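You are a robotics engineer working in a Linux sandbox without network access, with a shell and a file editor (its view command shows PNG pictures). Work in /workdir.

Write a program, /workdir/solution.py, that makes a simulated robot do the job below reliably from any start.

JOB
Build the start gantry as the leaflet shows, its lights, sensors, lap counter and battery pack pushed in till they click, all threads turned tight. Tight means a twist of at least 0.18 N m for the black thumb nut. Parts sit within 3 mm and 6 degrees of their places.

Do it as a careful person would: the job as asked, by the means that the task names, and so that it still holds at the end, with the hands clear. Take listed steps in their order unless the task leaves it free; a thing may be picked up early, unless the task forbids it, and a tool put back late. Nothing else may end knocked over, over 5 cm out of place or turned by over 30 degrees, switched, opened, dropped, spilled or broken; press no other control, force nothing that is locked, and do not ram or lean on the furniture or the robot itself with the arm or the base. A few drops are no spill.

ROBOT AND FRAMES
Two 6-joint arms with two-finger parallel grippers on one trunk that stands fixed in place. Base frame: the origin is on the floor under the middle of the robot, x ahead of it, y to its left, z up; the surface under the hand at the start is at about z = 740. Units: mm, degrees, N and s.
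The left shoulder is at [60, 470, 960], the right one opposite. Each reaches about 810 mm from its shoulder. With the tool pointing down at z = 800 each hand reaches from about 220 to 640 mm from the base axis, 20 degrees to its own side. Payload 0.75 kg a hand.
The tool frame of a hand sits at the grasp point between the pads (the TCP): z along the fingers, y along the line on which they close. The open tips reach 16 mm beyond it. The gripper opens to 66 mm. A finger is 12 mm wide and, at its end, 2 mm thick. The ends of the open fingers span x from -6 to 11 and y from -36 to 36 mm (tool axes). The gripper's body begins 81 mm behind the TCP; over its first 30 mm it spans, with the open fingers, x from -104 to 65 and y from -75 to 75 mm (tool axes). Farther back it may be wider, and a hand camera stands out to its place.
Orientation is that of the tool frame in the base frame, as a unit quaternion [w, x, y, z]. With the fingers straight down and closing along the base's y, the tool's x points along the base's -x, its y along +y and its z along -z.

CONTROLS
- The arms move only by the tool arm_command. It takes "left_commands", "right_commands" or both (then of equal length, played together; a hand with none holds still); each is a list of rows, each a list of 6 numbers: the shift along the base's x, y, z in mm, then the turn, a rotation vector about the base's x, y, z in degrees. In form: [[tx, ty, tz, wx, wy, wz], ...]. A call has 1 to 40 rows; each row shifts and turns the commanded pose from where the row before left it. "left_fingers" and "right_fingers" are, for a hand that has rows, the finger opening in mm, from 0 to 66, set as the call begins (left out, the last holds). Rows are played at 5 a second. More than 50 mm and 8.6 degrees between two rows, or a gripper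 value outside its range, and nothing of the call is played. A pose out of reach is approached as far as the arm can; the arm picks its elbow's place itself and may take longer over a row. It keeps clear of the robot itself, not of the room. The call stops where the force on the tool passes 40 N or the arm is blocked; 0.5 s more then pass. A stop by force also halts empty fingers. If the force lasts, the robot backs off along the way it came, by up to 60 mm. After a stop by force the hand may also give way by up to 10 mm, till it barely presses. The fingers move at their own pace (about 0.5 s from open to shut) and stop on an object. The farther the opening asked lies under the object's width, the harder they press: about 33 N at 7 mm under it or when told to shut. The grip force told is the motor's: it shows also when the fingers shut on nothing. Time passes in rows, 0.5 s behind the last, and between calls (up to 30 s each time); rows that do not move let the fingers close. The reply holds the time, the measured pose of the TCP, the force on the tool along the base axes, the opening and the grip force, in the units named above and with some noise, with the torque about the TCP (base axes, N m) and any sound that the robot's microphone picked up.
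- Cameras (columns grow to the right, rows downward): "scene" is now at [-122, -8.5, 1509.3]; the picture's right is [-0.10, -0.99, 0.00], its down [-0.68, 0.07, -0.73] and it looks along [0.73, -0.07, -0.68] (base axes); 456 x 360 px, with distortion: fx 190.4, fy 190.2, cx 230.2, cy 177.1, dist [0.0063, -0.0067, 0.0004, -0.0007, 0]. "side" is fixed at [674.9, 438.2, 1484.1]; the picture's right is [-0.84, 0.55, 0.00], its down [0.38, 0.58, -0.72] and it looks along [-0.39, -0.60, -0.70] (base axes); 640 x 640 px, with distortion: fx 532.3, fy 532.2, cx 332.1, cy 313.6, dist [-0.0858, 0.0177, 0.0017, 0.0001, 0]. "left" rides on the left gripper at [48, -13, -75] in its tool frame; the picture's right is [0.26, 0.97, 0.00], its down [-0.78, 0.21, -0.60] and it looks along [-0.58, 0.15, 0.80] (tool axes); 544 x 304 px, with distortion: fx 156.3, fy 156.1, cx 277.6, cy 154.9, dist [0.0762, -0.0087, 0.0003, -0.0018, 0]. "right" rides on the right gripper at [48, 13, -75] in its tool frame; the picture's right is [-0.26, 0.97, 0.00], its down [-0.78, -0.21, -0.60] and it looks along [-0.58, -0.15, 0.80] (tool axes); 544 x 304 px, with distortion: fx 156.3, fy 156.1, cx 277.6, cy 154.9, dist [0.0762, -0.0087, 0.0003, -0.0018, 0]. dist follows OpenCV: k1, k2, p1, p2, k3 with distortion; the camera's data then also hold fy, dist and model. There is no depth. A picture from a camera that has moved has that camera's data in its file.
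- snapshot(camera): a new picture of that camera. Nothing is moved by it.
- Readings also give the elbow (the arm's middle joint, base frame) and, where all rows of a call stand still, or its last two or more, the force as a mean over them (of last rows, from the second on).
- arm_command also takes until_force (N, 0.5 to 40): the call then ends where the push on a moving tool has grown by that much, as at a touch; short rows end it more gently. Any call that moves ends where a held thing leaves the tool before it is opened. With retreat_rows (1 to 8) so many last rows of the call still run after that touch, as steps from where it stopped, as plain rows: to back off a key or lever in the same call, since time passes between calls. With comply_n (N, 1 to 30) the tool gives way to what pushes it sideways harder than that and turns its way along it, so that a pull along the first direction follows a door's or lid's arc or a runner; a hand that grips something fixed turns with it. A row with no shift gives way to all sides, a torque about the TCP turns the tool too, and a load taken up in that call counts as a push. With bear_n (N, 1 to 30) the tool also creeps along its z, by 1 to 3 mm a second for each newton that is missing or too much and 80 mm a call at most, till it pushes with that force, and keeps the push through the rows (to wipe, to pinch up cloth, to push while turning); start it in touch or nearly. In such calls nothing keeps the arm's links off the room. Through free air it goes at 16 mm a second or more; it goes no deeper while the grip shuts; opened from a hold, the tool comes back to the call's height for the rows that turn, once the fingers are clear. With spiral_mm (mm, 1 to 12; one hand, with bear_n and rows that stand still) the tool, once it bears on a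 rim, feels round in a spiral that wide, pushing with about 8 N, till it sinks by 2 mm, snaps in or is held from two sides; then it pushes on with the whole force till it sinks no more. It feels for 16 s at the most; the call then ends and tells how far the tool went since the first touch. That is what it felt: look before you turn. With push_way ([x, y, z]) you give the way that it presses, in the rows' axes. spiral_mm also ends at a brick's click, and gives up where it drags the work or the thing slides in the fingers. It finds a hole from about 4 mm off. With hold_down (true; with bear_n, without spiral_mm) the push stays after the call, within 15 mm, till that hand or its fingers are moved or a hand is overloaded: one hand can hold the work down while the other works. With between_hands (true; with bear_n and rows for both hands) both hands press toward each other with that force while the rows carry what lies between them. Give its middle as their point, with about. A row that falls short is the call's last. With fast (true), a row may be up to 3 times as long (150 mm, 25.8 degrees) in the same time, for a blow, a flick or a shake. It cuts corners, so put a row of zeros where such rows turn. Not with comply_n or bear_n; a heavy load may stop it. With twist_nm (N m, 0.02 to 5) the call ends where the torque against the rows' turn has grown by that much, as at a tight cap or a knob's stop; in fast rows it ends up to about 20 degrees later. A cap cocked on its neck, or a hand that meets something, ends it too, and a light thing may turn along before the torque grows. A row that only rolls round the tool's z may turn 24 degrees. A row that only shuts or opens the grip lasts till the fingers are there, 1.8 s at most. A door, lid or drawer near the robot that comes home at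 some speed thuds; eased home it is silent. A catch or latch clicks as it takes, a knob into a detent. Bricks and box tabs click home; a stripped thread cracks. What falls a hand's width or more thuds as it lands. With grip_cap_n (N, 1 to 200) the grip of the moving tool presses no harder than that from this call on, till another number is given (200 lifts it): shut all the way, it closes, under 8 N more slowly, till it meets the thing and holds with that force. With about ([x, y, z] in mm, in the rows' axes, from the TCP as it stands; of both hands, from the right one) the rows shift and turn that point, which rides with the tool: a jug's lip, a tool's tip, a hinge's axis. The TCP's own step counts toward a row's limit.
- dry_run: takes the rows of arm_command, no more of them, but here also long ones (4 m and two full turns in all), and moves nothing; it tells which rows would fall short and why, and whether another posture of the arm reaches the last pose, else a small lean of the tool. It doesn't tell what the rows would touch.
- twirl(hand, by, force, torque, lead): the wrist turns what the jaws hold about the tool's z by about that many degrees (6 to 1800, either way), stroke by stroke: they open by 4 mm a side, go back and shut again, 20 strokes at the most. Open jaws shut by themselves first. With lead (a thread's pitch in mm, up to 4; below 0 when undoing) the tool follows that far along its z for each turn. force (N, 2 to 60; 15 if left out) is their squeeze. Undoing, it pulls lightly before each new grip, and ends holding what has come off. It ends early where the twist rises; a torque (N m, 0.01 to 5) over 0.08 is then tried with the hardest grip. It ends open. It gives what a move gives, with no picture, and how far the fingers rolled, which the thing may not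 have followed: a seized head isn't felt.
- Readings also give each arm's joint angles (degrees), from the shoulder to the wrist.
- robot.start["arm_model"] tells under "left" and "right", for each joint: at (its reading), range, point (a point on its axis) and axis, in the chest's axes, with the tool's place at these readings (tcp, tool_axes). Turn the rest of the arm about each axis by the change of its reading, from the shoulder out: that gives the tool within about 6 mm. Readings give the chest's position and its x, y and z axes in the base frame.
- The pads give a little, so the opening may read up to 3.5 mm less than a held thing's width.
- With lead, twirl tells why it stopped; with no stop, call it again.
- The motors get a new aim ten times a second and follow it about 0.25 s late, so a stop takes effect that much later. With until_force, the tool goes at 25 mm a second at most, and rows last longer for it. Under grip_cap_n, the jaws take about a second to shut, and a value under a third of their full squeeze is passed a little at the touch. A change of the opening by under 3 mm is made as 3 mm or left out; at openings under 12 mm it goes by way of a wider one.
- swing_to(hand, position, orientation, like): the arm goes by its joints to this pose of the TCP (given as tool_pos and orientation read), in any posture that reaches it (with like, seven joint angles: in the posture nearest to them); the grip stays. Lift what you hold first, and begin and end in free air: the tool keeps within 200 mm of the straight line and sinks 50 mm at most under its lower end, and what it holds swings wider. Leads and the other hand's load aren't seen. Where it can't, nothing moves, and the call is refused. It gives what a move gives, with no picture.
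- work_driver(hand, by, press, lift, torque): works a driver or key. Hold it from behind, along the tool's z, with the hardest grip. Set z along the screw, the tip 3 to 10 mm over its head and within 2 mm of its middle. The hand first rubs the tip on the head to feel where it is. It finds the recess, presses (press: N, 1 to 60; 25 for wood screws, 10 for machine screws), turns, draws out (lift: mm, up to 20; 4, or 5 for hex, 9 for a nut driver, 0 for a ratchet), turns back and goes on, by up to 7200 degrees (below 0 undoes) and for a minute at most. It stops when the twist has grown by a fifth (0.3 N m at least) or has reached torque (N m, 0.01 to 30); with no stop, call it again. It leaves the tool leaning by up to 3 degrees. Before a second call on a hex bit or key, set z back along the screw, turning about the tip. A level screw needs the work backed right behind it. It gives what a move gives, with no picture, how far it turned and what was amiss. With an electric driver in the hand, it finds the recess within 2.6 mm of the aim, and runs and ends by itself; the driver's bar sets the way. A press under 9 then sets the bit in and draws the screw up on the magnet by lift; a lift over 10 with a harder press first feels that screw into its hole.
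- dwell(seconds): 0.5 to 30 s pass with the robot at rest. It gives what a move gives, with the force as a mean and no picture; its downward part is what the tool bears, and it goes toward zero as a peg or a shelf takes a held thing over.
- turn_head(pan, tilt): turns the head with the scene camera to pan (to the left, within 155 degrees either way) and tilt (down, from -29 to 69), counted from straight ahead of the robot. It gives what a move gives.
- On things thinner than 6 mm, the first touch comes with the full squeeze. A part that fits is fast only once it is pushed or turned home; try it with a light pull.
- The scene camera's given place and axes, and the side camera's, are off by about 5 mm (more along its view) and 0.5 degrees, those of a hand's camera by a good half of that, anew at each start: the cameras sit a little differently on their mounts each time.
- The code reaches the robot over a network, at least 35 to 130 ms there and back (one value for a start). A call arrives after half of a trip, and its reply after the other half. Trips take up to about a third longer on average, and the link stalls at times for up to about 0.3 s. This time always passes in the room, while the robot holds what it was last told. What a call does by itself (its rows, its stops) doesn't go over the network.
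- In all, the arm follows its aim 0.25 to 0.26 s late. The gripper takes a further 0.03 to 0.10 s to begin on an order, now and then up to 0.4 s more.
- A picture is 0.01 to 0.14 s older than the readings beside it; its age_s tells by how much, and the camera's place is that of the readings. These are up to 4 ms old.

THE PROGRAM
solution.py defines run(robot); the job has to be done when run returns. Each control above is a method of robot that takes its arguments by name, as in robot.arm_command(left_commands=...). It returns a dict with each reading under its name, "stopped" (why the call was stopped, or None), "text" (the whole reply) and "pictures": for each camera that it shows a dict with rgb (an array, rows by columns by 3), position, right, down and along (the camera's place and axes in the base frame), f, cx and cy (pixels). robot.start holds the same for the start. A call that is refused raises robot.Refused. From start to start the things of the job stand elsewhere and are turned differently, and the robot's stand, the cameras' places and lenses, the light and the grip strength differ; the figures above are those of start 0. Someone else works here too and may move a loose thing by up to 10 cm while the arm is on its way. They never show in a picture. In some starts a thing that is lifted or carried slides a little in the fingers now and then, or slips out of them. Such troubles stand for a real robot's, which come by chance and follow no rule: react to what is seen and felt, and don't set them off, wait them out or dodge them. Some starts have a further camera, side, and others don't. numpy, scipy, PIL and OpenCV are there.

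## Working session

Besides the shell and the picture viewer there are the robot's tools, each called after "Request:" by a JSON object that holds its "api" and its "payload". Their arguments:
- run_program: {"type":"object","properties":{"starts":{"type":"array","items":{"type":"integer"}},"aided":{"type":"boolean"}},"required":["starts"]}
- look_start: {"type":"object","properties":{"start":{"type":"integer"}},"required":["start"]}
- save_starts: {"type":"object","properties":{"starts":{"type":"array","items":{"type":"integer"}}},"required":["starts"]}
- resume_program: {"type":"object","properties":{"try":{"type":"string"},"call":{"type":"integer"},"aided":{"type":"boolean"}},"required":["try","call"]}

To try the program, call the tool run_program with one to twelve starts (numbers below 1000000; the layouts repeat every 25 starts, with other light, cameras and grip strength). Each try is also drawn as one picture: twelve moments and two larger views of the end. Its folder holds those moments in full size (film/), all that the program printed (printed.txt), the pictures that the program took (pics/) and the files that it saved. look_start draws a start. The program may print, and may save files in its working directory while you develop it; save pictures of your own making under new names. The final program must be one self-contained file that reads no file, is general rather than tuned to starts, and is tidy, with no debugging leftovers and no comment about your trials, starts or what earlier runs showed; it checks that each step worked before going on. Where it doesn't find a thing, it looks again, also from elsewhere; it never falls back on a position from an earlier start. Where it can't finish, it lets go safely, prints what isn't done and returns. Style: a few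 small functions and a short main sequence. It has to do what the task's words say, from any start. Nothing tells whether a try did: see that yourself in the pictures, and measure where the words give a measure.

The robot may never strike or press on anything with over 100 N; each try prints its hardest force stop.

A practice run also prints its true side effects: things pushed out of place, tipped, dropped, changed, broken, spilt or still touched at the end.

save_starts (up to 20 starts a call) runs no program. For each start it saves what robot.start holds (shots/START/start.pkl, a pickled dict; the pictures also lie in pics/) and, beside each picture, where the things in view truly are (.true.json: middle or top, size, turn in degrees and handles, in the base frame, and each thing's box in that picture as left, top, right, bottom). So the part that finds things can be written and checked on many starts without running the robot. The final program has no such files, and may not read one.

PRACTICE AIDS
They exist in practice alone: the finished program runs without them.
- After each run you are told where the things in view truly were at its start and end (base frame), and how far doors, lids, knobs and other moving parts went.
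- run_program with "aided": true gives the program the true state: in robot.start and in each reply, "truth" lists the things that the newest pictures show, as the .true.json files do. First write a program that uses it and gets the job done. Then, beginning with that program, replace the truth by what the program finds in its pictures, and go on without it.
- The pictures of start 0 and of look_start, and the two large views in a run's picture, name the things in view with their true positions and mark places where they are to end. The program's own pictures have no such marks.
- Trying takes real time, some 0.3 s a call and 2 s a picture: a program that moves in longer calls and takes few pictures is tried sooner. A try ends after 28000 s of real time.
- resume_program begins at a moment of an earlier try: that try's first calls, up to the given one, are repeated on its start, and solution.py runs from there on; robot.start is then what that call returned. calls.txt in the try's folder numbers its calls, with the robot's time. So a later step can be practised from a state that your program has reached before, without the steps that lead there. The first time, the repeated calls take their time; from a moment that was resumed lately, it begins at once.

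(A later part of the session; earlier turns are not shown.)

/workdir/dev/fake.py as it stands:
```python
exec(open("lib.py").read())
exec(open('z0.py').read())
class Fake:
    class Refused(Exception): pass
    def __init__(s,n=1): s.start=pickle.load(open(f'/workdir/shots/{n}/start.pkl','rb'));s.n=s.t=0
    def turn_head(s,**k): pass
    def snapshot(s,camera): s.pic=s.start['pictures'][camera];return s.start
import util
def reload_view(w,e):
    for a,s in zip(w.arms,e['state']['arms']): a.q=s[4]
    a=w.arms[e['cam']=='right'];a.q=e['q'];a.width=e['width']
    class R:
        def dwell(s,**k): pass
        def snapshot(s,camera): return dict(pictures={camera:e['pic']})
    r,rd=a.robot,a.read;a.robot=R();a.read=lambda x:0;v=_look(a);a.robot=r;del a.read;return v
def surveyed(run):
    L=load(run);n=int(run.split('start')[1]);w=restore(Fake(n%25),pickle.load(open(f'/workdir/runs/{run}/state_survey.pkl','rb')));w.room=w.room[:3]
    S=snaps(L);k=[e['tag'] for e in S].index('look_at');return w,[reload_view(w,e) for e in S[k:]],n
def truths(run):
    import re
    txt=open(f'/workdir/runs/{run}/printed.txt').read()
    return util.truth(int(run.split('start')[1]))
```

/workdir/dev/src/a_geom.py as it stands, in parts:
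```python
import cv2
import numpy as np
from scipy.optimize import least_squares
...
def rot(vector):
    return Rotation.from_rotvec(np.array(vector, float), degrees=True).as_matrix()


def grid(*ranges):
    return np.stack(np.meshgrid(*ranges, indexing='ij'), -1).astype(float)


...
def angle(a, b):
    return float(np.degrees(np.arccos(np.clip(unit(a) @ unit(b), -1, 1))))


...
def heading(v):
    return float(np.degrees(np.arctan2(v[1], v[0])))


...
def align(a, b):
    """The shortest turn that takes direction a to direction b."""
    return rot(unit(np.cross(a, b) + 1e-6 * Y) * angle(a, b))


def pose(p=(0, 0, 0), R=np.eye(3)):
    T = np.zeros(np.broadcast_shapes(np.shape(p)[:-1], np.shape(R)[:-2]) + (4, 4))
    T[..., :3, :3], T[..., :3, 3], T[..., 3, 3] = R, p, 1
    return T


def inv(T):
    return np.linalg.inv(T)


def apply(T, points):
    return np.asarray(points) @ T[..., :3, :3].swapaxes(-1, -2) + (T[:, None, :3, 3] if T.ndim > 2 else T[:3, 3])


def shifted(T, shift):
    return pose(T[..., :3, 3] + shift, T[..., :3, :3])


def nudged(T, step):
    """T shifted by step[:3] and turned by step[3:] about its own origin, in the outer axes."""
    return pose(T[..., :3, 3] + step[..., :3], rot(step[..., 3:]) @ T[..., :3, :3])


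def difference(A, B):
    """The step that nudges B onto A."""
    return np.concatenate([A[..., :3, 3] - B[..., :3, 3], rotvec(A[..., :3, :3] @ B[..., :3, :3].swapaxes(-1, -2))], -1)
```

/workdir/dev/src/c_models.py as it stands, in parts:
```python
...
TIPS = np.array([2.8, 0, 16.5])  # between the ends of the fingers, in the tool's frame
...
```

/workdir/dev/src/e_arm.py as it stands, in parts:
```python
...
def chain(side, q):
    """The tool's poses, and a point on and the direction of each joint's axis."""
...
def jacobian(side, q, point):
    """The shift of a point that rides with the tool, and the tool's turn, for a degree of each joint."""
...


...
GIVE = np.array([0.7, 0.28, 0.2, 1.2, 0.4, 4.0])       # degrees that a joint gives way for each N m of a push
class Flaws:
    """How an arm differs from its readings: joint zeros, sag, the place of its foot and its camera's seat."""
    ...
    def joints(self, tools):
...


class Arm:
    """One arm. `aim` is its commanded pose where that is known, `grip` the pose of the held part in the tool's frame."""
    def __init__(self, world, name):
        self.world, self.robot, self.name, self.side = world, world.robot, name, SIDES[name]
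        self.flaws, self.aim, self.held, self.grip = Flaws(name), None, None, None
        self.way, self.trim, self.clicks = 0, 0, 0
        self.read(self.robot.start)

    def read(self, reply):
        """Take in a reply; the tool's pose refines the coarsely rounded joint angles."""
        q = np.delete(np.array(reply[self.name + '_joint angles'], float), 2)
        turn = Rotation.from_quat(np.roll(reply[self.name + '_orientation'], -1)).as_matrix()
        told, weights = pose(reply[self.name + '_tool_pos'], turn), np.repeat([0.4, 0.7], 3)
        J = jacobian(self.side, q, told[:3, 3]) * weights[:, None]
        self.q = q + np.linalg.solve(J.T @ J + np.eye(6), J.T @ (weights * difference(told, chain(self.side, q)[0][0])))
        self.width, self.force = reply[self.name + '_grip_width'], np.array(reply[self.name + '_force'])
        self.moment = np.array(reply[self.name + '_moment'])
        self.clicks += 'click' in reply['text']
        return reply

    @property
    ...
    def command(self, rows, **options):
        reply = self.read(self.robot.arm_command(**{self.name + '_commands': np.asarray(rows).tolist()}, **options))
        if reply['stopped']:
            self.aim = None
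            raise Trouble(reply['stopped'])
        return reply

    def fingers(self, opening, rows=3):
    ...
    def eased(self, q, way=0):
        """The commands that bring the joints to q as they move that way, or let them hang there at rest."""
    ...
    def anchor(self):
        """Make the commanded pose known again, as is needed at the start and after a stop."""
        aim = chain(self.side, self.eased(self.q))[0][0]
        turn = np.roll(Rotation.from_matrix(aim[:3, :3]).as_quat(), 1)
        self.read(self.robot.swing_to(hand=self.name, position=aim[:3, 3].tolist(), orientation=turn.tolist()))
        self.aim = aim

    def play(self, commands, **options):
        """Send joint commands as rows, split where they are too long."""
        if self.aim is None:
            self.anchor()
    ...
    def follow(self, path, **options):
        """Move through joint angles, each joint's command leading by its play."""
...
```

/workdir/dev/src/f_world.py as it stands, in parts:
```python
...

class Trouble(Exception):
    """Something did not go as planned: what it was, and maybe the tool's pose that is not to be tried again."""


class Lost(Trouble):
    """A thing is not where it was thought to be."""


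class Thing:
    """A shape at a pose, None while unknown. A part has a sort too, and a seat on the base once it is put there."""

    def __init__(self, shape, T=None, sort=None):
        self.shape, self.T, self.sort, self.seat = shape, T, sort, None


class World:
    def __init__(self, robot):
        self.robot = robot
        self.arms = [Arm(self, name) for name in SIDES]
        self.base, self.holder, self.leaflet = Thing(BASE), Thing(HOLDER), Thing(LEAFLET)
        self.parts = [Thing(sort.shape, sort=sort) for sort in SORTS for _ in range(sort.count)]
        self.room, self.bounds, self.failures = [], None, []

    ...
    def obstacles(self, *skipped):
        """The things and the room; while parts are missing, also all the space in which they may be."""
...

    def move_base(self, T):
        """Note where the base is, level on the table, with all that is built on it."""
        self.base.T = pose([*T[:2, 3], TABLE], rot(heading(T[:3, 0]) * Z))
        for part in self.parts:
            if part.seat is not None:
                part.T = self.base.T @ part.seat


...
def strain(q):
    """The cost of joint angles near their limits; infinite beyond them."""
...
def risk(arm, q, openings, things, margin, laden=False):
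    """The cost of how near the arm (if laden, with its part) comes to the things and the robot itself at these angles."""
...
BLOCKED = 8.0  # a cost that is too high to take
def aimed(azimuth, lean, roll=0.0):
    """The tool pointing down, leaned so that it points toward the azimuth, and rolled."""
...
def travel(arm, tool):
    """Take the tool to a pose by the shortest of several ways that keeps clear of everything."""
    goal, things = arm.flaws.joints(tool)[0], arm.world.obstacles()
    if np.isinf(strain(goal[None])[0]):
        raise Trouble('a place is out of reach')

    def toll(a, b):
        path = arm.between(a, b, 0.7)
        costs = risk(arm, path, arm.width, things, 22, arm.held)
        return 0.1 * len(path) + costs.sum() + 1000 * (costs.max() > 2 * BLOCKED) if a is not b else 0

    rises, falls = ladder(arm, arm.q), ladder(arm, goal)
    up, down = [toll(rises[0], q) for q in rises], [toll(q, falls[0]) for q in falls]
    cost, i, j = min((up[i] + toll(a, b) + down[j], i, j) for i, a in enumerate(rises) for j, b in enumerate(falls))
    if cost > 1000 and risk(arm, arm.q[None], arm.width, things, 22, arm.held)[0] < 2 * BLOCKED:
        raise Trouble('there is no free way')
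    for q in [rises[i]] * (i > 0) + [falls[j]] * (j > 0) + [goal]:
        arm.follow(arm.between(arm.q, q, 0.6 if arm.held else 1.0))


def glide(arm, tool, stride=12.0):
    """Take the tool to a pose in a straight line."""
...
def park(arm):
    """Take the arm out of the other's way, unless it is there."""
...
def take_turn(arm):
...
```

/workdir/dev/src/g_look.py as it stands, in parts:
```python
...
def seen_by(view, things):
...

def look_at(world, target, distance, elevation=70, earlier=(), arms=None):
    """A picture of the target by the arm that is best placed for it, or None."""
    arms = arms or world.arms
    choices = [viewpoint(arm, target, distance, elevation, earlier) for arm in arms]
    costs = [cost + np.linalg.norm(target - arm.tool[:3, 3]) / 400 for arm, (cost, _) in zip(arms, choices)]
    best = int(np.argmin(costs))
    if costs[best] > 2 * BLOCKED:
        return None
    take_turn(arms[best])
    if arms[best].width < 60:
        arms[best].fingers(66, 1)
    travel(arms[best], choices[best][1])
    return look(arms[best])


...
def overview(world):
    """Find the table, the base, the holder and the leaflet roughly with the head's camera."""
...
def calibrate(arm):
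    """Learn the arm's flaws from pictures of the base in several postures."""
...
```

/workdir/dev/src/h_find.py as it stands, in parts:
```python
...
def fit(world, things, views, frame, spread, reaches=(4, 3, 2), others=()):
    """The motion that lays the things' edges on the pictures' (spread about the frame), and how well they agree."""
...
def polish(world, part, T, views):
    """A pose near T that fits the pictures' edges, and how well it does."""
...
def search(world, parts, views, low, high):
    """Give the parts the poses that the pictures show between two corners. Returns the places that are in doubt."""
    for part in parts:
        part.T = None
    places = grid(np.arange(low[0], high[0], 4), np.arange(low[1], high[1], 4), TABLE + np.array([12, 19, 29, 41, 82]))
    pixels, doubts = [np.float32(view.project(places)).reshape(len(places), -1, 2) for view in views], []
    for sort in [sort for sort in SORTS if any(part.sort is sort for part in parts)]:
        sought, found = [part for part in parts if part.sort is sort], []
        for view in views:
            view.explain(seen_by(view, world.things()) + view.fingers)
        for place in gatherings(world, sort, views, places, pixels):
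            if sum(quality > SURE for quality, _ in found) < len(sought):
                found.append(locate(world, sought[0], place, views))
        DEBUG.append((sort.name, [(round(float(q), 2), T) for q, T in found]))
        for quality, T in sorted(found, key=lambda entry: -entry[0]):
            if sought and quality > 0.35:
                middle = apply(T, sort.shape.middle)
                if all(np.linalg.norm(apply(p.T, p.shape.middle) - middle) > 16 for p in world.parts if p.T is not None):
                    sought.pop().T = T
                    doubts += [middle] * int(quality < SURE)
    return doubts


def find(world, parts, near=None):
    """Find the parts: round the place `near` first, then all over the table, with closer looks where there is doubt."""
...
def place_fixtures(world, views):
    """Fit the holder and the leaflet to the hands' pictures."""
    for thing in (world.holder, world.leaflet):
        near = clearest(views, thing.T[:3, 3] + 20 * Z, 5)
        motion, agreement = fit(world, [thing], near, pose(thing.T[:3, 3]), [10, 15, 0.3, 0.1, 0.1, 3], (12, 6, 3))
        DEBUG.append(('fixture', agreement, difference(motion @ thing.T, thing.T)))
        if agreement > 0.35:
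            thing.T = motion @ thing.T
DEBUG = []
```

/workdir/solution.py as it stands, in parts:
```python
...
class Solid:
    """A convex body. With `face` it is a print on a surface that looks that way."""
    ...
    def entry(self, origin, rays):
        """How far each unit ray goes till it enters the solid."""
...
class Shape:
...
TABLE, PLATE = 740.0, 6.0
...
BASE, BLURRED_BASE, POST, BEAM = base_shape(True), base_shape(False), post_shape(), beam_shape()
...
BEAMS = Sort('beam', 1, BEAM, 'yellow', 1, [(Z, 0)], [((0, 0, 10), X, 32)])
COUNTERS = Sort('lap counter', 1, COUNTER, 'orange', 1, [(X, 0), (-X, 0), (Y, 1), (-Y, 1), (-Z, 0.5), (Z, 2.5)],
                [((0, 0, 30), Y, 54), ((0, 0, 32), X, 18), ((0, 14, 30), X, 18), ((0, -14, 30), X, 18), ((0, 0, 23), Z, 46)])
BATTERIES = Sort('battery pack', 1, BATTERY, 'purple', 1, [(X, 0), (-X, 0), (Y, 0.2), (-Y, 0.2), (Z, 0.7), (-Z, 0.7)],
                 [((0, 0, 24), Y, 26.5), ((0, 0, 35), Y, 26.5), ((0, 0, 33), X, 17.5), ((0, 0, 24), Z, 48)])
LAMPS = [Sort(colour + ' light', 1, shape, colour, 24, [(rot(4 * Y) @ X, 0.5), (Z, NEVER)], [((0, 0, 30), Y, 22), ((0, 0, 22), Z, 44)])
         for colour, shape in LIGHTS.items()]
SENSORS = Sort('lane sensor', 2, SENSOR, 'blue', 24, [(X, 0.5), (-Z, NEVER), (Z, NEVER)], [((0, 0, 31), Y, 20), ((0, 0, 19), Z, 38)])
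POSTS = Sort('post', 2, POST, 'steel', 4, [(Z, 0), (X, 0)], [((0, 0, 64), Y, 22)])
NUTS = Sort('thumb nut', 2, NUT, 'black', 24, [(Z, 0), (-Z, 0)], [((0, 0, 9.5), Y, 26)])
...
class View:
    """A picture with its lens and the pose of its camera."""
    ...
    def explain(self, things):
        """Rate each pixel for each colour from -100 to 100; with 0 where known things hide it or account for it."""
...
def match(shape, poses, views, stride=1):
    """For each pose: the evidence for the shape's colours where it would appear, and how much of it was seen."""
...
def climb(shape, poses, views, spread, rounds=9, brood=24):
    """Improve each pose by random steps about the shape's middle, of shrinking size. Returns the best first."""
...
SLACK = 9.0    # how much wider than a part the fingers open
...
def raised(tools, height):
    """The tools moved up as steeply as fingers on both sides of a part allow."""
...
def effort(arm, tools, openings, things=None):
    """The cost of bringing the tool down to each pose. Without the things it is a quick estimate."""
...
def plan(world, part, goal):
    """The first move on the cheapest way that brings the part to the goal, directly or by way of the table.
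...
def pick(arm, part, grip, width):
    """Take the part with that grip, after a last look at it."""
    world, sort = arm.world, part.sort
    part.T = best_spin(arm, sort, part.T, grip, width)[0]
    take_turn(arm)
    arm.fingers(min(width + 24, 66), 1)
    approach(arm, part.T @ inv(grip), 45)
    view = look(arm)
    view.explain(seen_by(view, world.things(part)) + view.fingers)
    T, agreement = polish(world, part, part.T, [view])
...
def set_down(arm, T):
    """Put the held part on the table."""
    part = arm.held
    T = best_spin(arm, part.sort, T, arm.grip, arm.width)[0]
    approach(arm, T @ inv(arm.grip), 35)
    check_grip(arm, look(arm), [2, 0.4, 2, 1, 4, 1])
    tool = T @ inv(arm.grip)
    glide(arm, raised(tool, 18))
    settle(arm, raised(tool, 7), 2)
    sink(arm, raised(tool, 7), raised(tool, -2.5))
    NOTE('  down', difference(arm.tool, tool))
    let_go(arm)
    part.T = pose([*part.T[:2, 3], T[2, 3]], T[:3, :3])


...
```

View /workdir/v/a.png

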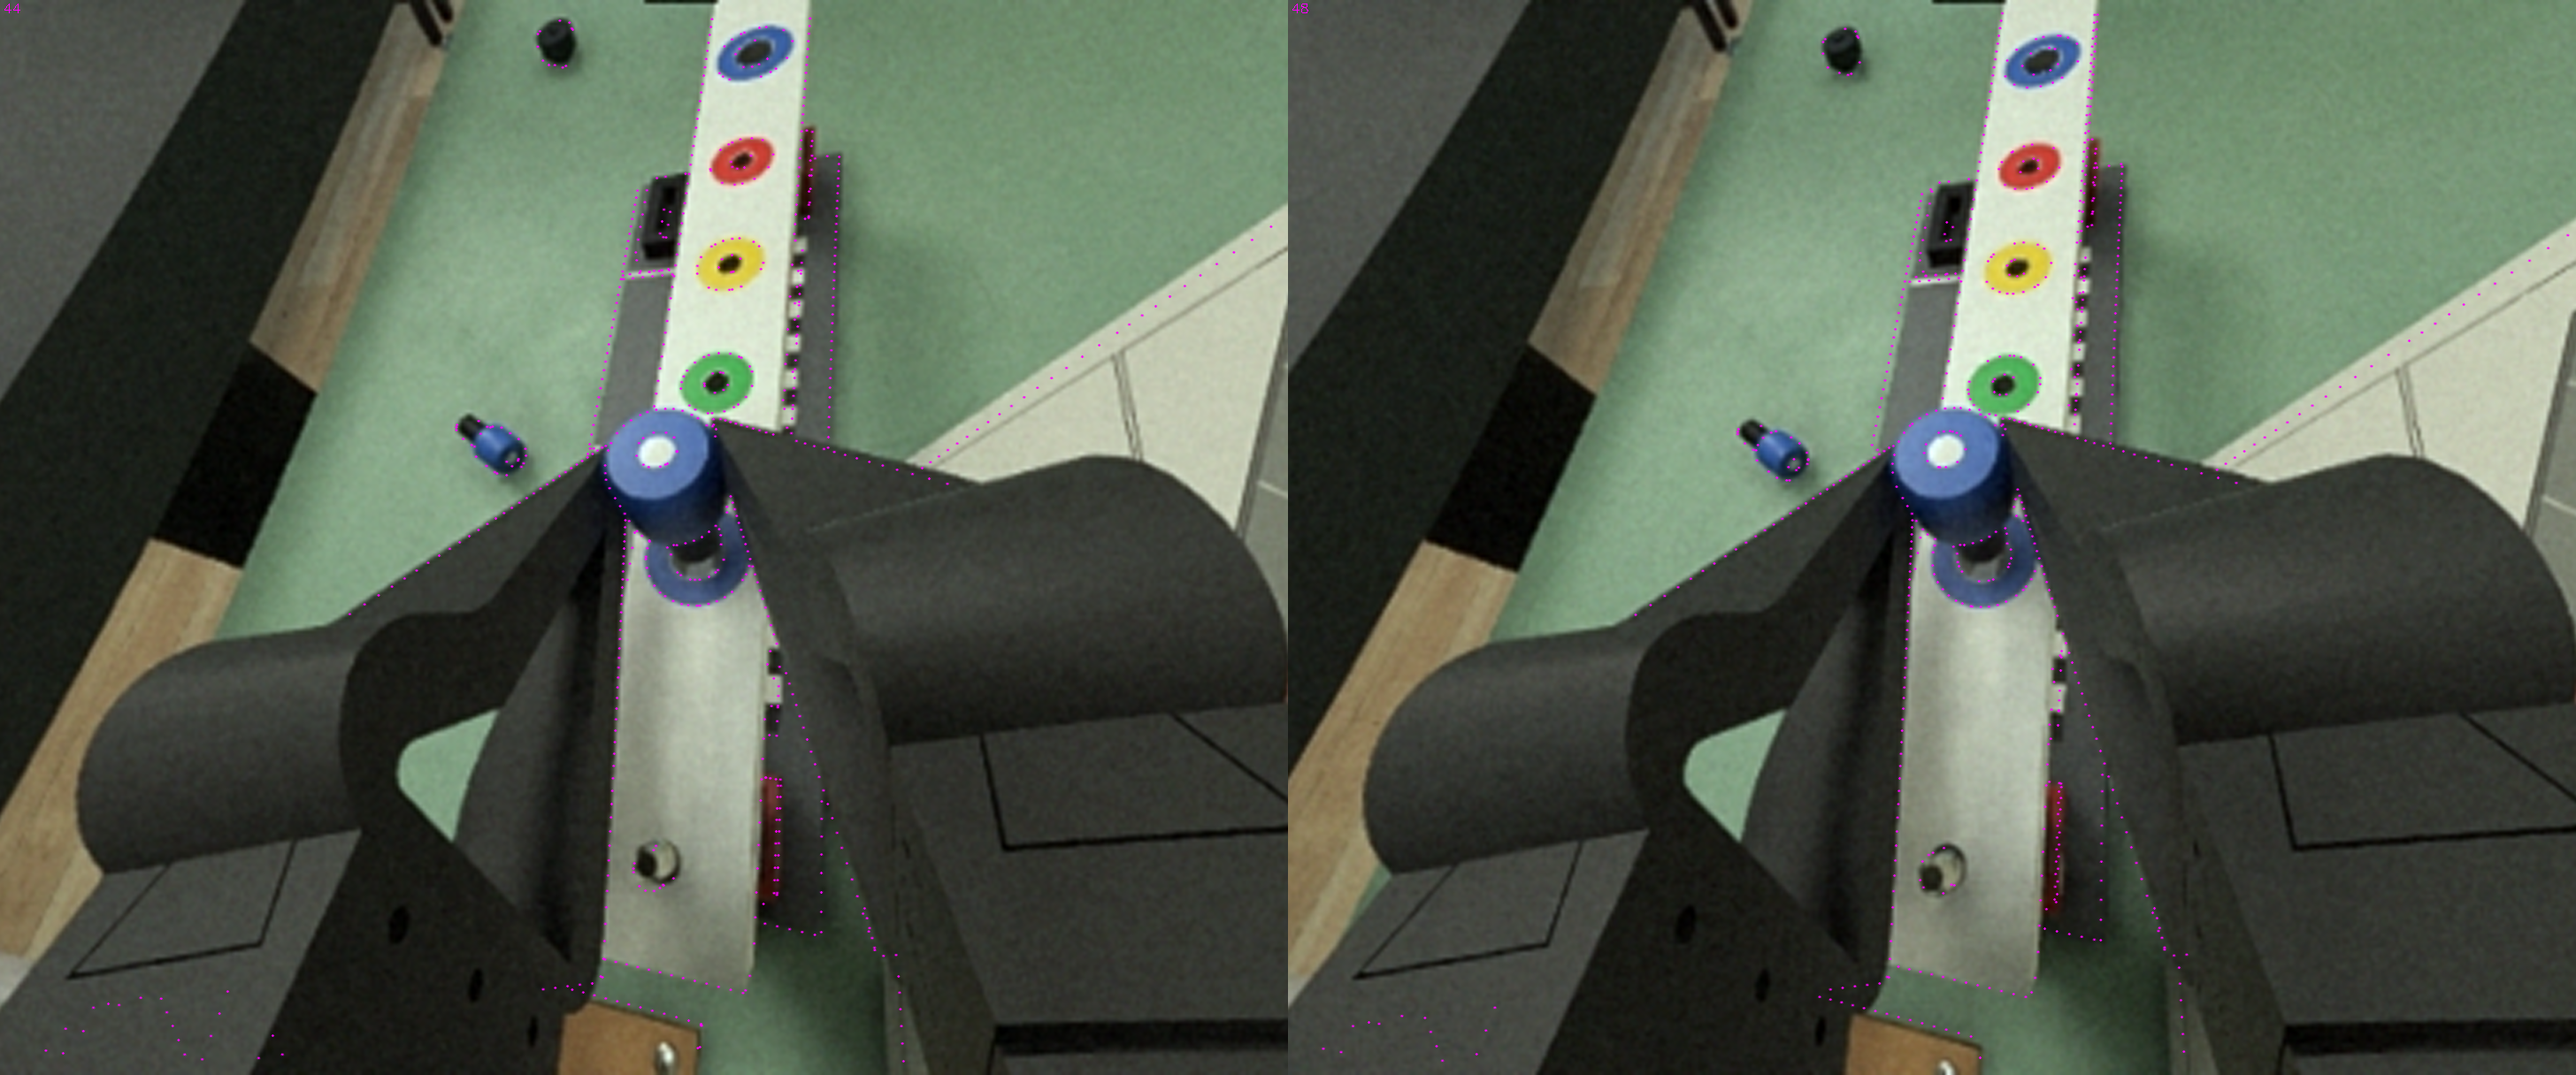

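```bash
cd /workdir/dev; python - <<'E'
def sub(f,a,b,n=1):
    s=open('src/'+f).read();assert a in s,(f,a);open('src/'+f,'w').write(s.replace(a,b,n))
sub('e_arm.py',"""        self.flaws, self.aim, self.held, self.grip = Flaws(name), None, None, None
        self.way, self.trim, self.clicks = 0, 0, 0
""","""        self.flaws, self.aim, self.held, self.grip = Flaws(name), None, None, None
        self.way, self.trim, self.trims, self.clicks = 0, 0, 0, 0
""")
sub('e_arm.py',"""        self.clicks += 'click' in reply['text']
        return reply
""","""        self.clicks += bool(re.search('heard.*(snap|click)', reply['text']))
        if self.held and self.width < 12:
            part, self.held, self.aim = self.held, None, None
            part.T = self.tool @ self.grip
            raise Lost(part)
        return reply
""")
sub('e_arm.py',"""        turn = np.roll(Rotation.from_matrix(aim[:3, :3]).as_quat(), 1)
        self.read(self.robot.swing_to(hand=self.name, position=aim[:3, 3].tolist(), orientation=turn.tolist()))
        self.aim = aim
""","""        turn = np.roll(Rotation.from_matrix(aim[:3, :3]).as_quat(), 1)
        try:
            self.read(self.robot.swing_to(hand=self.name, position=aim[:3, 3].tolist(), orientation=turn.tolist()))
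        except self.robot.Refused:
            NOTE('** anchor refused')
        self.aim = aim
""")
sub('e_arm.py',"""            self.aim = None
            raise Trouble(reply['stopped'])""","""            self.aim = None
            raise Stopped(reply['stopped'])""")
sub('a_geom.py',"import cv2\n","import re\n\nimport cv2\n")
sub('f_world.py','''class Trouble(Exception):
    """Something did not go as planned: what it was, and maybe the tool's pose that is not to be tried again."""


class Lost(Trouble):
    """A thing is not where it was thought to be."""


class Thing:
    """A shape at a pose, None while unknown. A part has a sort too, and a seat on the base once it is put there."""

    def __init__(self, shape, T=None, sort=None):
        self.shape, self.T, self.sort, self.seat = shape, T, sort, None
''','''class Trouble(Exception):
    """Something did not go as planned."""


class Stopped(Trouble):
    """A move ended early."""


class Lost(Trouble):
    """A thing is not where it was thought to be."""

    def __init__(self, thing):
        super().__init__(f'the {thing.sort.name if thing.sort else "base"} is not where it was')
        thing.lost = True


class Thing:
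    """A shape at a pose, None while unknown. A part has a sort too, and a seat on the base once it is put there."""

    def __init__(self, shape, sort=None):
        self.shape, self.sort, self.T, self.seat, self.lost = shape, sort, None, None, False
''')
sub('f_world.py','''    def move_base(self, T):
        """Note where the base is, level on the table, with all that is built on it."""
        self.base.T = pose([*T[:2, 3], TABLE], rot(heading(T[:3, 0]) * Z))
''','''    def move_base(self, T, place=np.zeros(3)):
        """Note where the base is, with all that is built on it: level on the table, and with this place as in T."""
        turn = rot(heading(T[:3, 0]) * Z)
        self.base.T = pose([*(apply(T, place) - turn @ place)[:2], TABLE], turn)
''')
sub('g_look.py','''def look_at(world, target, distance, elevation=70, earlier=(), arms=None):
    """A picture of the target by the arm that is best placed for it, or None."""
    arms = arms or world.arms
''','''def look_at(world, target, distance, elevation=70, earlier=()):
    """A picture of the target by the free arm that is best placed for it, or None."""
    arms = [arm for arm in world.arms if not arm.held]
''')
s=open('src/h_find.py').read()
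s=s.replace("""        DEBUG.append((sort.name, [(round(float(q), 2), T) for q, T in found]))
""","""        NOTE('  found', sort.name, [(round(float(q), 2), *apply(T, sort.shape.middle).round().astype(int).tolist()) for q, T in found if T is not None])
""").replace("""        DEBUG.append(('fixture', agreement, difference(motion @ thing.T, thing.T)))
""","").replace("DEBUG = []\n","")
s+='''

def find_base(world):
    """Find the base again after it has been shifted."""
    views, steps = [], np.random.default_rng(0).uniform(-1, 1, (1500, 6)) * [110, 110, 0, 0, 0, 25]
    while len(views) < 3:
        views += filter(None, [look_at(world, world.base.T[:3, 3], 280, 60, views)])
        poses = nudged(world.base.T, steps)
        poses = poses[np.argsort(-match(BLURRED_BASE, poses, views, 4)[0])[:5]]
        world.move_base(climb(BLURRED_BASE, poses, views, [8, 8, 0, 0, 0, 3], 12)[0])
        motion, agreement = fit(world, [world.base], views, world.base.T, [6, 6, 1, 0.3, 0.3, 2], (6, 4, 2))
        NOTE('  base', agreement, world.base.T[:3, 3])
        if agreement > 0.5 or not views:
            break
    if agreement < 0.5:
        raise Lost(world.base)
    world.move_base(motion @ world.base.T)
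'''
open('src/h_find.py','w').write(s)
E
cat > src/j_skills.py <<'E'


# ---------------------------------------------------------------- fine moves

def joints_for(arm, tools):
    path = arm.flaws.joints(tools)
    if not np.isfinite(path).all():
        raise Trouble('a place is out of reach')
    return path


def approach(arm, tool, height):
    take_turn(arm)
    arm.trim, arm.trims = 0, 0
    travel(arm, raised(tool, height))


def settle(arm, tool, tries=2):
    """Bring the tool to a pose from above, each joint with a run-up that makes its friction known, and trim off the miss."""
    shares = np.array([1, 1, 1, 0.75, 0.5, 0.3, 0.15, 0, 0])[:, None]
    path = joints_for(arm, raised(tool, 11 * shares))
    arm.way = np.where(path[-1] - path[0] > -0.05, 1, -1)
    path -= shares * arm.way * np.maximum(0.35 - np.abs(path[-1] - path[0]), 0)
    for _ in range(tries):
        arm.play(arm.eased(path, np.outer(np.sign(np.arange(len(path)) - 1.5), arm.way)) + arm.trim)
        miss = difference(tool, arm.tool)
        NOTE('    settle', miss)
        arm.trim = np.clip(arm.trim + (path[-1] - arm.q) / (arm.trims + 1.15), -1.5, 1.5)
        arm.trims = min(arm.trims + 1, 2)
        if (np.abs(miss) < [0.5, 0.5, 1.5, 0.6, 0.6, 0.4]).all():
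            break


def sink(arm, start, end):
    """Go on from a settled pose to a lower one."""
    step = difference(end, start)
    count = int(np.linalg.norm(step[:3]) / 2.5) + 1
    path = joints_for(arm, nudged(start, np.outer(np.r_[np.arange(1, count + 1) / count, 1], step)))
    arm.play(arm.eased(path, arm.way) + arm.trim)


def wiggle(arm, tool, twist):
    """Go round a pose in a small spiral, twisting to and fro by that many degrees, and come back to it."""
    phases = np.radians(np.arange(0, 810, 45))
    sizes = np.r_[np.linspace(1, 2.4, len(phases) - 2), 1, 0]
    steps = np.outer(np.cos(phases), [1, 0, 0, 0, 0, 0]) + np.outer(np.sin(phases), [0, 1, 0, 0, 0, 0])
    steps[:, 5] = twist / 2 * np.sin(1.5 * phases)
    path = joints_for(arm, nudged(tool, sizes[:, None] * steps))
    ways = np.sign(np.diff(path, axis=0, prepend=path[-1:]))
    ways[:, 1], ways[-1] = arm.way[1], arm.way
    arm.play(arm.eased(path, ways) + arm.trim)


def best_spin(arm, part, T, grip, width):
    """Of the poses that look like T, the one in which the part is best reached with this grip."""
    poses = T @ part.sort.spins
    return poses[effort(arm, shifted(poses, Z) @ inv(grip), width + SLACK, arm.world.obstacles(part)).argmin()]


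# ---------------------------------------------------------------- taking and setting down

def pick(arm, part, grip, width):
    """Take the part with that grip, after a last look at it."""
    world, sort = arm.world, part.sort
    part.T = best_spin(arm, part, part.T, grip, width)
    take_turn(arm)
    arm.fingers(min(width + 24, 66), 1)
    approach(arm, part.T @ inv(grip), 45)
    view = look(arm)
    view.explain(seen_by(view, world.things(part)) + view.fingers)
    T, agreement = polish(world, part, part.T, [view])
    score, seen = match(part.shape, T[None], [view])
    T = min(T @ sort.spins, key=lambda spun: np.abs(spun - part.T)[:3, :3].sum())
    NOTE('pick', sort.name, arm.name, 'lean', angle((T @ inv(grip))[:3, 2], -Z), agreement, score[0] / (seen[0] + 1), difference(T @ pose(part.shape.middle), part.T @ pose(part.shape.middle)))
    if agreement < 0.3 or score[0] < 0:
        raise Lost(part)
    part.T, tool = T, T @ inv(grip)
    world.failures.append(tool)
    arm.fingers(width + SLACK, 1)
    settle(arm, raised(tool, 24))
    sink(arm, raised(tool, 24), tool)
    NOTE('  miss', difference(tool, arm.tool))
    if np.linalg.norm(difference(tool, arm.tool)[:3]) > 5:
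        raise Lost(part)
    arm.fingers(0, 5)
    NOTE('  width', arm.width, width)
    if abs(arm.width + 1 - width) > 3.5:
        arm.fingers(width + SLACK)
        raise Lost(part)
    world.failures.pop()
    arm.held, arm.grip = part, pinched(inv(arm.tool) @ part.T, grip)
    glide(arm, shifted(arm.tool, 45 * Z), 8)


def pinched(found, planned):
    """The grip that results when the fingers square up and centre a part that they found at that pose."""
    turn = align(found[:3, :3] @ planned[1, :3], Y)
    held = inv(planned) @ [*(TIPS - 7 * Z), 1]
    return pose((found @ held)[:3] * [1, 0, 1] - turn @ found[:3, :3] @ held[:3], turn @ found[:3, :3])


def check_grip(arm, view):
    """Fit the held part's pose in the hand to the picture, in case it has slid."""
    world, part, pads = arm.world, arm.held, arm.tool @ pose(TIPS - 7 * Z)
    steps = grid(np.arange(-8, 9, 2), 0, np.arange(-8, 11, 2), 0, np.arange(-30, 31, 5), 0).reshape(-1, 6)
    poses = pads @ nudged(pose(), steps) @ inv(pads) @ arm.tool @ arm.grip
    results = []
    for T, fee in [(arm.tool @ arm.grip, 0), (poses[match(part.shape, poses, [view], 2)[0].argmax()], 0.1)]:
        part.T = T
        motion, agreement = fit(world, [part], [view], pads, [1.5, 0.4, 1.5, 0.6, 2.5, 0.6], (5, 3, 2))
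        results.append((agreement - fee, motion @ T))
    NOTE('  grip', [round(float(r[0]), 2) for r in results], difference(inv(pads) @ max(results, key=lambda result: result[0])[1] @ inv(arm.grip) @ pose(TIPS - 7 * Z), pose()))
    part.T = max(results, key=lambda result: result[0])[1]
    arm.grip = inv(arm.tool) @ part.T


def let_go(arm):
    """Stop pushing, open the fingers and draw them away."""
    arm.play(arm.eased(arm.q[None].repeat(2, 0)))
    arm.held.T, arm.held = arm.tool @ arm.grip, None
    arm.fingers(arm.width + 1 + SLACK, 4)
    glide(arm, raised(arm.tool, 35), 7)


def set_down(arm, T):
    """Put the held part on the table."""
    part = arm.held
    T = best_spin(arm, part, T, arm.grip, arm.width)
    approach(arm, T @ inv(arm.grip), 30)
    check_grip(arm, look(arm))
    tool = T @ inv(arm.grip)
    settle(arm, raised(tool, 7), 1)
    sink(arm, raised(tool, 7), raised(tool, -3))
    NOTE('  down', difference(arm.tool, tool))
    let_go(arm)
    part.T = T


# ---------------------------------------------------------------- putting in

def sight_gantry(arm, view, place):
    """The base's pose as this picture shows it, at its best round that place on it."""
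    world = arm.world
    beams = [part for part in world.parts if part.seat is not None and part.sort is BEAMS]
    held = [(arm.held.shape, arm.tool @ arm.grip)] if arm.held else []
    frame, scene = pose(apply(world.base.T, place)), View.__new__(View)
    motion, agreement = fit(world, [world.base] + beams, [view], frame, [4, 4, 2, 0.5, 0.5, 1.5], (7, 4, 2, 2), held)
    NOTE('  gantry', agreement, difference(motion @ frame, frame))
    if agreement < 0.4:
        raise Lost(world.base)
    if beams:
        camera, view.camera = view.camera, inv(motion) @ view.camera
        held = [(shape, inv(motion) @ T) for shape, T in held]
        spread = [1.5, 1.5, 0.3, 0.05, 0.05, 0.4]
        second, agreement = fit(world, beams if place[2] > 70 else [world.base], [view], frame, spread, (3, 2), held)
        NOTE('    then', agreement, difference(second @ frame, frame))
        view.camera, motion = camera, motion @ second
    base = motion @ world.base.T
    world.move_base(base, place)
    return base


def take_aim(arm, seat):
    """From a new picture: the held part's pose when it is in the seat, and how far above that its foot still is."""
    view = look(arm)
    check_grip(arm, view)
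    goal, feet = sight_gantry(arm, view, seat[:3, 3]) @ seat, arm.held.shape.points
    misses = (apply(arm.held.T, feet) - apply(goal, feet))[feet[:, 2] < 0.5]
    NOTE('  aim', misses.mean(0), misses[:, 2].max(), difference(arm.held.T, goal)[3:], arm.force)
    return goal, misses[:, 2].max()


def enter(arm, seat, depth):
    """Feel the held part's foot into the seat, which is that deep. Returns the tool's poses: now, and with the part home."""
    approach(arm, arm.world.base.T @ seat @ inv(arm.grip), depth + 25)
    goal, _ = take_aim(arm, seat)
    twist = 0.5 if arm.held.sort is BEAMS else 2.0 * (len(arm.held.sort.spins) <= 4)
    for offset in [0 * X, 0 * X, *[1.5 * level(azimuth) for azimuth in (0, 180, 90, 270)]]:
        settle(arm, shifted(goal, (depth + 4) * Z + offset) @ inv(arm.grip))
        goal, _ = take_aim(arm, seat)
        above = shifted(goal, (depth + 4) * Z + offset) @ inv(arm.grip)
        if np.abs(difference(above, arm.tool)[[0, 1, 5]] / [1, 1, 0.5]).max() > 0.6:
            settle(arm, above)
        probe = shifted(above, -10.5 * Z)
        sink(arm, above, probe)
        NOTE('  probe', difference(arm.tool, probe), arm.force)
        if arm.tool[2, 3] - probe[2, 3] > 2.5 or arm.held.sort is BEAMS:
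            wiggle(arm, probe, twist)
            NOTE('  wiggled', difference(arm.tool, probe), arm.force)
        goal, gap = take_aim(arm, seat)
        if gap < depth - 2:
            return probe, goal @ inv(arm.grip)
    arm.world.failures.append(goal @ inv(arm.grip))
    raise Trouble(f'the {arm.held.sort.name} does not go in')


def leave(arm, seat):
    """Let go of the held part, which is in its seat."""
    part = arm.held
    part.seat = seat
    let_go(arm)
    part.T = arm.world.base.T @ seat


def slide_in(arm, seat, depth):
    """Put in a part that goes home by its weight."""
    seat = inv(arm.world.base.T) @ best_spin(arm, arm.held, arm.world.base.T @ seat, arm.grip, arm.width)
    probe, home = enter(arm, seat, depth)
    for level in np.r_[np.arange(depth - 13, 2, -7), -2]:
        sink(arm, probe, shifted(home, level * Z))
        probe = shifted(home, level * Z)
        NOTE('  feed', level, difference(arm.tool, probe), arm.force)
        if arm.tool[2, 3] - probe[2, 3] > 4:
            wiggle(arm, probe, 0.5)
            NOTE('  wiggled', difference(arm.tool, probe), arm.force)
    if take_aim(arm, seat)[1] > 3:
        NOTE('** not home')
    part = arm.held
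    leave(arm, seat)
    view = look(arm)
    base = sight_gantry(arm, view, seat[:3, 3])
    motion, agreement = fit(arm.world, [part], [view], part.T, [1.5, 1.5, 3, 1.5, 1.5, 1.5])
    NOTE('  left', agreement, difference(motion @ part.T, base @ seat))


def click_in(arm, seat, depth):
    """Put in a part and push it, harder and harder, till it clicks."""
    seat = inv(arm.world.base.T) @ best_spin(arm, arm.held, arm.world.base.T @ seat, arm.grip, arm.width)
    probe, home = enter(arm, seat, depth)
    clicks = arm.clicks
    sink(arm, probe, home)
    NOTE('  home', difference(arm.tool, home), arm.force)
    q = joints_for(arm, home)
    give = -GIVE * np.degrees(jacobian(arm.side, q[0], (home @ arm.grip)[:3, 3])[2]) / 1000
    for force in range(6, 40, 5):
        if arm.clicks > clicks or arm.force[2] > 33:
            break
        arm.play(arm.eased(q, arm.way) + arm.trim + np.outer([force - 2, force, force], give))
        NOTE('  push', force, difference(arm.tool, home), arm.force)
    if arm.clicks == clicks:
        NOTE('** no click')
        arm.play(arm.eased(arm.q[None].repeat(2, 0)))
        take_aim(arm, seat)
    leave(arm, seat)


# ---------------------------------------------------------------- the nuts

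TIGHT = 0.27  # N m on the wrist, its own friction included


def stroke(arm, T, grip):
    """The turns of the nut, step by step, along the longest clockwise stroke that the hand can make with this grip."""
    turns = pose(R=rot(np.outer(np.arange(0, -720, -7.5), Z)))
    q = arm.flaws.joints(T @ turns @ inv(grip))
    things = arm.world.obstacles(*[part for part in arm.world.parts if part.seat is not None])
    free = strain(q) + risk(arm, np.nan_to_num(q), 26 + SLACK, things, 12) < 1.3
    free[1:] &= np.abs(np.diff(q, axis=0)).max(1) < 20
    lengths = np.zeros(len(free) + 1, int)
    for i in reversed(range(len(free))):
        lengths[i] = free[i] * (lengths[i + 1] + 1)
    return turns[lengths.argmax():][:np.clip(lengths.max(), 1, 38)]


def start_nut(arm, seat, depth):
    """Set the held nut on its stud and turn it on as far as the hand can."""
    turns = stroke(arm, arm.world.base.T @ seat, arm.grip)
    _, home = enter(arm, seat @ turns[0], depth)
    tools = shifted(home, -1.5 * Z) @ arm.grip @ inv(turns[0]) @ turns @ inv(arm.grip)
    NOTE('  first stroke', len(turns))
    twist(arm, tools)
    leave(arm, shifted(seat, -3.5 * Z))


def twist(arm, tools):
    """Turn the gripped nut along these poses of the tool. Returns whether it has become tight."""
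    path = joints_for(arm, tools)
    try:
        arm.follow(path, twist_nm=0.15)
        NOTE('  turned', arm.moment @ arm.tool[:3, 2], arm.width, arm.force, difference(arm.tool, tools[-1]))
        return False
    except Stopped as e:
        NOTE('  stopped', arm.moment @ arm.tool[:3, 2], arm.width, arm.force)
        rest = path[np.abs(path - arm.q).sum(1).argmin():][:9]
    for q in (rest[1:, None] * [[0.5], [1]] + rest[:-1, None] * [[0.5], [0]]).reshape(-1, 6):
        arm.follow(q[None])
        NOTE('  step', arm.moment @ arm.tool[:3, 2], arm.width, arm.force)
        if abs(arm.moment @ arm.tool[:3, 2]) > TIGHT:
            arm.play(arm.eased(arm.q[None].repeat(2, 0)))
            return True
    return False


def tighten(world, nut):
    """Turn a nut down its stud, stroke by stroke, till it is tight."""
    grips = [inv(pose(9.5 * Z, aimed(0, lean)) @ pose(8 * Z - TIPS)) for lean in (0, 10, -10, 20, -20, 30, -30)]
    arm, grip, turns = max(((arm, grip, stroke(arm, nut.T, grip)) for arm in world.arms for grip in grips),
                           key=lambda way: len(way[2]) * way[1][2, 2] ** 10)
    NOTE('tighten', arm.name, angle(grip[2, :3], -Z), len(turns))
    take_turn(arm)
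    arm.fingers(26 + SLACK + 2, 1)
    approach(arm, nut.T @ turns[0] @ inv(grip), 25)
    for _ in range(500 // len(turns)):
        tools = sight_gantry(arm, look(arm), nut.seat[:3, 3]) @ nut.seat @ turns @ inv(grip)
        glide(arm, tools[0], 6)
        arm.fingers(0, 4)
        if abs(arm.width - 25) > 3:
            nut.seat = None
            arm.fingers(26 + SLACK + 2)
            raise Lost(nut)
        tight = twist(arm, tools)
        arm.fingers(26 + SLACK + 2)
        if tight:
            return glide(arm, raised(arm.tool, 35), 7)
        back = joints_for(arm, tools)[::-1]
        arm.follow(back[np.abs(back - arm.q).sum(1).argmin():])
    raise Trouble('the thumb nut does not get tight')
E
cat > src/k_main.py <<'E'


# ---------------------------------------------------------------- the job

# In the leaflet's order: the sort, the place of its foot on the base, how deep it enters there, and how it is put in.
STEPS = [(POSTS, (25, 150, 6), 19.6, slide_in), (POSTS, (25, -150, 6), 19.6, slide_in),
         (BEAMS, (25, 0, 86), 26, slide_in),
         (NUTS, (25, 150, 108.5), 3.5, start_nut), (NUTS, (25, -150, 108.5), 3.5, start_nut),
         (SENSORS, (25, 88, 80), 22, click_in), (SENSORS, (25, -88, 80), 22, click_in),
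         *[(sort, (25, y, 89), 13, click_in) for sort, y in zip(LAMPS, (40, 0, -40))],
         (COUNTERS, (-33, 137, 6), 10.5, click_in), (BATTERIES, (-33, -148, 6), 15.8, click_in)]


def get_ready(world):
    for arm in world.arms:
        park(arm)
    overview(world)
    for arm in world.arms:
        calibrate(arm)
    find(world, world.parts)


def back_off(world):
    """After trouble: open empty fingers a little, and raise each hand that is low."""
    for arm in world.arms:
        if arm.tool[2, 3] < TABLE + 150:
            if not arm.held and 12 < arm.width < 56:
                arm.fingers(arm.width + 6)
            glide(arm, raised(arm.tool, 40), 7)


def regain(world):
    """Find again whatever has been lost."""
    if world.base.lost:
        find_base(world)
        world.base.lost = False
    for part in world.parts:
        if part.lost:
            find(world, [part], None if part.T is None else apply(part.T, part.shape.middle))
            part.lost = False


def bring(world, sort, seat, depth, put_in):
    """Take a loose part of the sort, by way of the table if it needs another grip, and put it into the seat."""
    for _ in range(9):
        parts = [arm.held for arm in world.arms if arm.held] or [p for p in world.parts if p.sort is sort and p.seat is None]
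        plans = [plan(world, part, shifted(world.base.T @ seat, 2 * Z)) for part in parts]
        best = int(np.argmin([entry[0] for entry in plans]))
        cost, arm, grip, width, stop = plans[best]
        NOTE('plan', sort.name, cost, arm.name, width, None if stop is None else stop[:3, 3])
        if cost > 4 * BLOCKED:
            break
        if not arm.held:
            pick(arm, parts[best], grip, width)
        elif stop is not None:
            set_down(arm, stop)
        else:
            return put_in(arm, seat, depth)
    raise Trouble(f'there is no way to bring the {sort.name} to its place')


def install(world, sort, place, depth, put_in):
    """Do one step, and try again after trouble."""
    def seated():
        return [part for part in world.parts if part.sort is sort and part.seat is not None and part.seat[1, 3] * place[1] >= 0]

    for attempt in reversed(range(8)):
        try:
            if attempt < 7:
                back_off(world)
                regain(world)
            if not seated():
                bring(world, sort, pose(place), depth, put_in)
            return tighten(world, seated()[0]) if sort is NUTS else None
        except Trouble as trouble:
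            NOTE('** TROUBLE', trouble)
            if not attempt:
                raise
E
cat > z2.py <<'E'
def main(robot):
    w=World(robot)
    get_ready(w);checkpoint(w,'0')
    job(w,0)
def job(w,first):
    for i,step in list(enumerate(STEPS))[first:]:
        try: install(w,*step)
        except Trouble as e: SAY('FAILED',i,e);break
        checkpoint(w,str(i+1))
    for a in w.arms: park(a)
E
cat > z0.py <<'E'

import pickle,time,os,traceback
np.set_printoptions(precision=2,suppress=True,linewidth=170)
LOG=[];NOTES=open('notes.txt','w',buffering=1);CLOCK=[None]
def save(): pickle.dump(LOG,open('log.pkl','wb'))
def state(w):
    return dict(bounds=w.bounds,room=w.room and [s.points for s,_ in w.room],fixed=[t.T for t in(w.base,w.holder,w.leaflet)],parts=[(p.T,p.seat) for p in w.parts],
      arms=[(a.flaws.values,a.aim,None if a.held is None else w.parts.index(a.held),a.grip,a.q,a.width) for a in w.arms],failures=list(w.failures))
def restore(robot,d):
    w=World(robot);w.bounds=d['bounds'];w.room=[(Shape(Solid(p,'white'),dots=20),pose()) for p in d['room']];w.failures=list(d.get('failures',[]))
    for t,T in zip((w.base,w.holder,w.leaflet),d['fixed']): t.T=T
    for p,(T,s) in zip(w.parts,d['parts']): p.T,p.seat=T,s
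    for a,(v,aim,h,g,q,wd) in zip(w.arms,d['arms']): a.flaws=Flaws(a.name,v);a.aim=aim;a.held=None if h is None else w.parts[h];a.grip=g;a.q=q;a.width=wd
    return w
class Spy:
    def __init__(s,r): s.r,s.start,s.Refused,s.n,s.t=r,r.start,r.Refused,0,0;CLOCK[0]=s
    def __getattr__(s,k):
        def f(**kw):
            s.n+=1;o=getattr(s.r,k)(**kw);s.t=o.get('t',s.t)
            if k=='snapshot': s.pic=o['pictures'][kw['camera']];s.truth=o.get('truth');kw['camera']=='scene' and LOG.append(dict(kind='scene',pic=s.pic))
            elif k!='dry_run':
                for l in o['text'].split('\n'):
                    if not l.startswith(('left_','right_','t:','chest','head','truth')) and l.strip() and 'joints allow' not in l: NOTE('      ||',l[:160])
            return o
        return f
_look=look
def look(arm):
    v=_look(arm);v.index=sum(e['kind']=='snap' for e in LOG);f=__import__('sys')._getframe(1);tag=f.f_code.co_name
    if tag not in('look_at','calibrate'): NOTE(' #',v.index,'call',arm.robot.n,'t',arm.robot.t)
    LOG.append(dict(kind='snap',cam=arm.name,tag=tag,pic=arm.robot.pic,q=arm.q,width=arm.width,state=state(arm.world),t=arm.robot.t,truth=arm.robot.truth,seat=f.f_locals.get('seat')));return v
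_cmd=Arm.command
def _logged(a,rows,**k):
    q0,aim=a.q,a.aim
    try: return _cmd(a,rows,**k)
    finally:
        if aim is not None:
            for row in np.asarray(rows,float): aim=nudged(aim,row)
        by=[f.name for f in traceback.extract_stack()[-5:-1]]
        LOG.append(dict(kind='cmd',arm=a.name,q0=q0,q=a.q,aim=aim,n=len(rows),F=a.force,M=a.moment,stop=a.aim is None,k=k,t=a.robot.t,w=a.width,call=a.robot.n,by=by))
        if aim is not None and ('travel' in by or 'glide' in by):
            d=difference(chain(a.side,a.eased(a.q))[0][0],aim)
            if np.linalg.norm(d[:3])>25: NOTE('      * lag',a.name,d,a.q.round(),'t',a.robot.t)
Arm.command=_logged
def checkpoint(w,name):
    pickle.dump(state(w),open(f'state_{name}.pkl','wb'));NOTE('CHECKPOINT',name,'call',w.robot.n,'t',w.robot.t,'cpu %.0f'%time.process_time());save()
def run(robot):
    try: main(Spy(robot))
    except Exception: NOTES.write(traceback.format_exc());print(traceback.format_exc()[-600:])
    finally: save()
def NOTE(*a):
    s=' '.join(str('%.2f'%x if isinstance(x,(float,np.floating)) else np.round(x,1).tolist() if isinstance(x,np.ndarray) else x) for x in a)
    NOTES.write(s+'\n')
    if s.startswith('**'): print(s[:90],CLOCK[0] and CLOCK[0].t)
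def SAY(*a): NOTE('**',*a)
E
sed -i "s/^exec(open('z0.py').read())/exec(open('z0.py').read().replace(\"open('notes.txt','w',buffering=1)\",\"__import__('sys').stdout\"))/" fake.py
sed -i 's/, scene = pose(apply(world.base.T, place)), View.__new__(View)/ = pose(apply(world.base.T, place))/' src/j_skills.py
./build.sh z0.py z2.py; python -m pyflakes ../solution.py 2>&1 | head
```

```text
python3.13: No module named pyflakes
```

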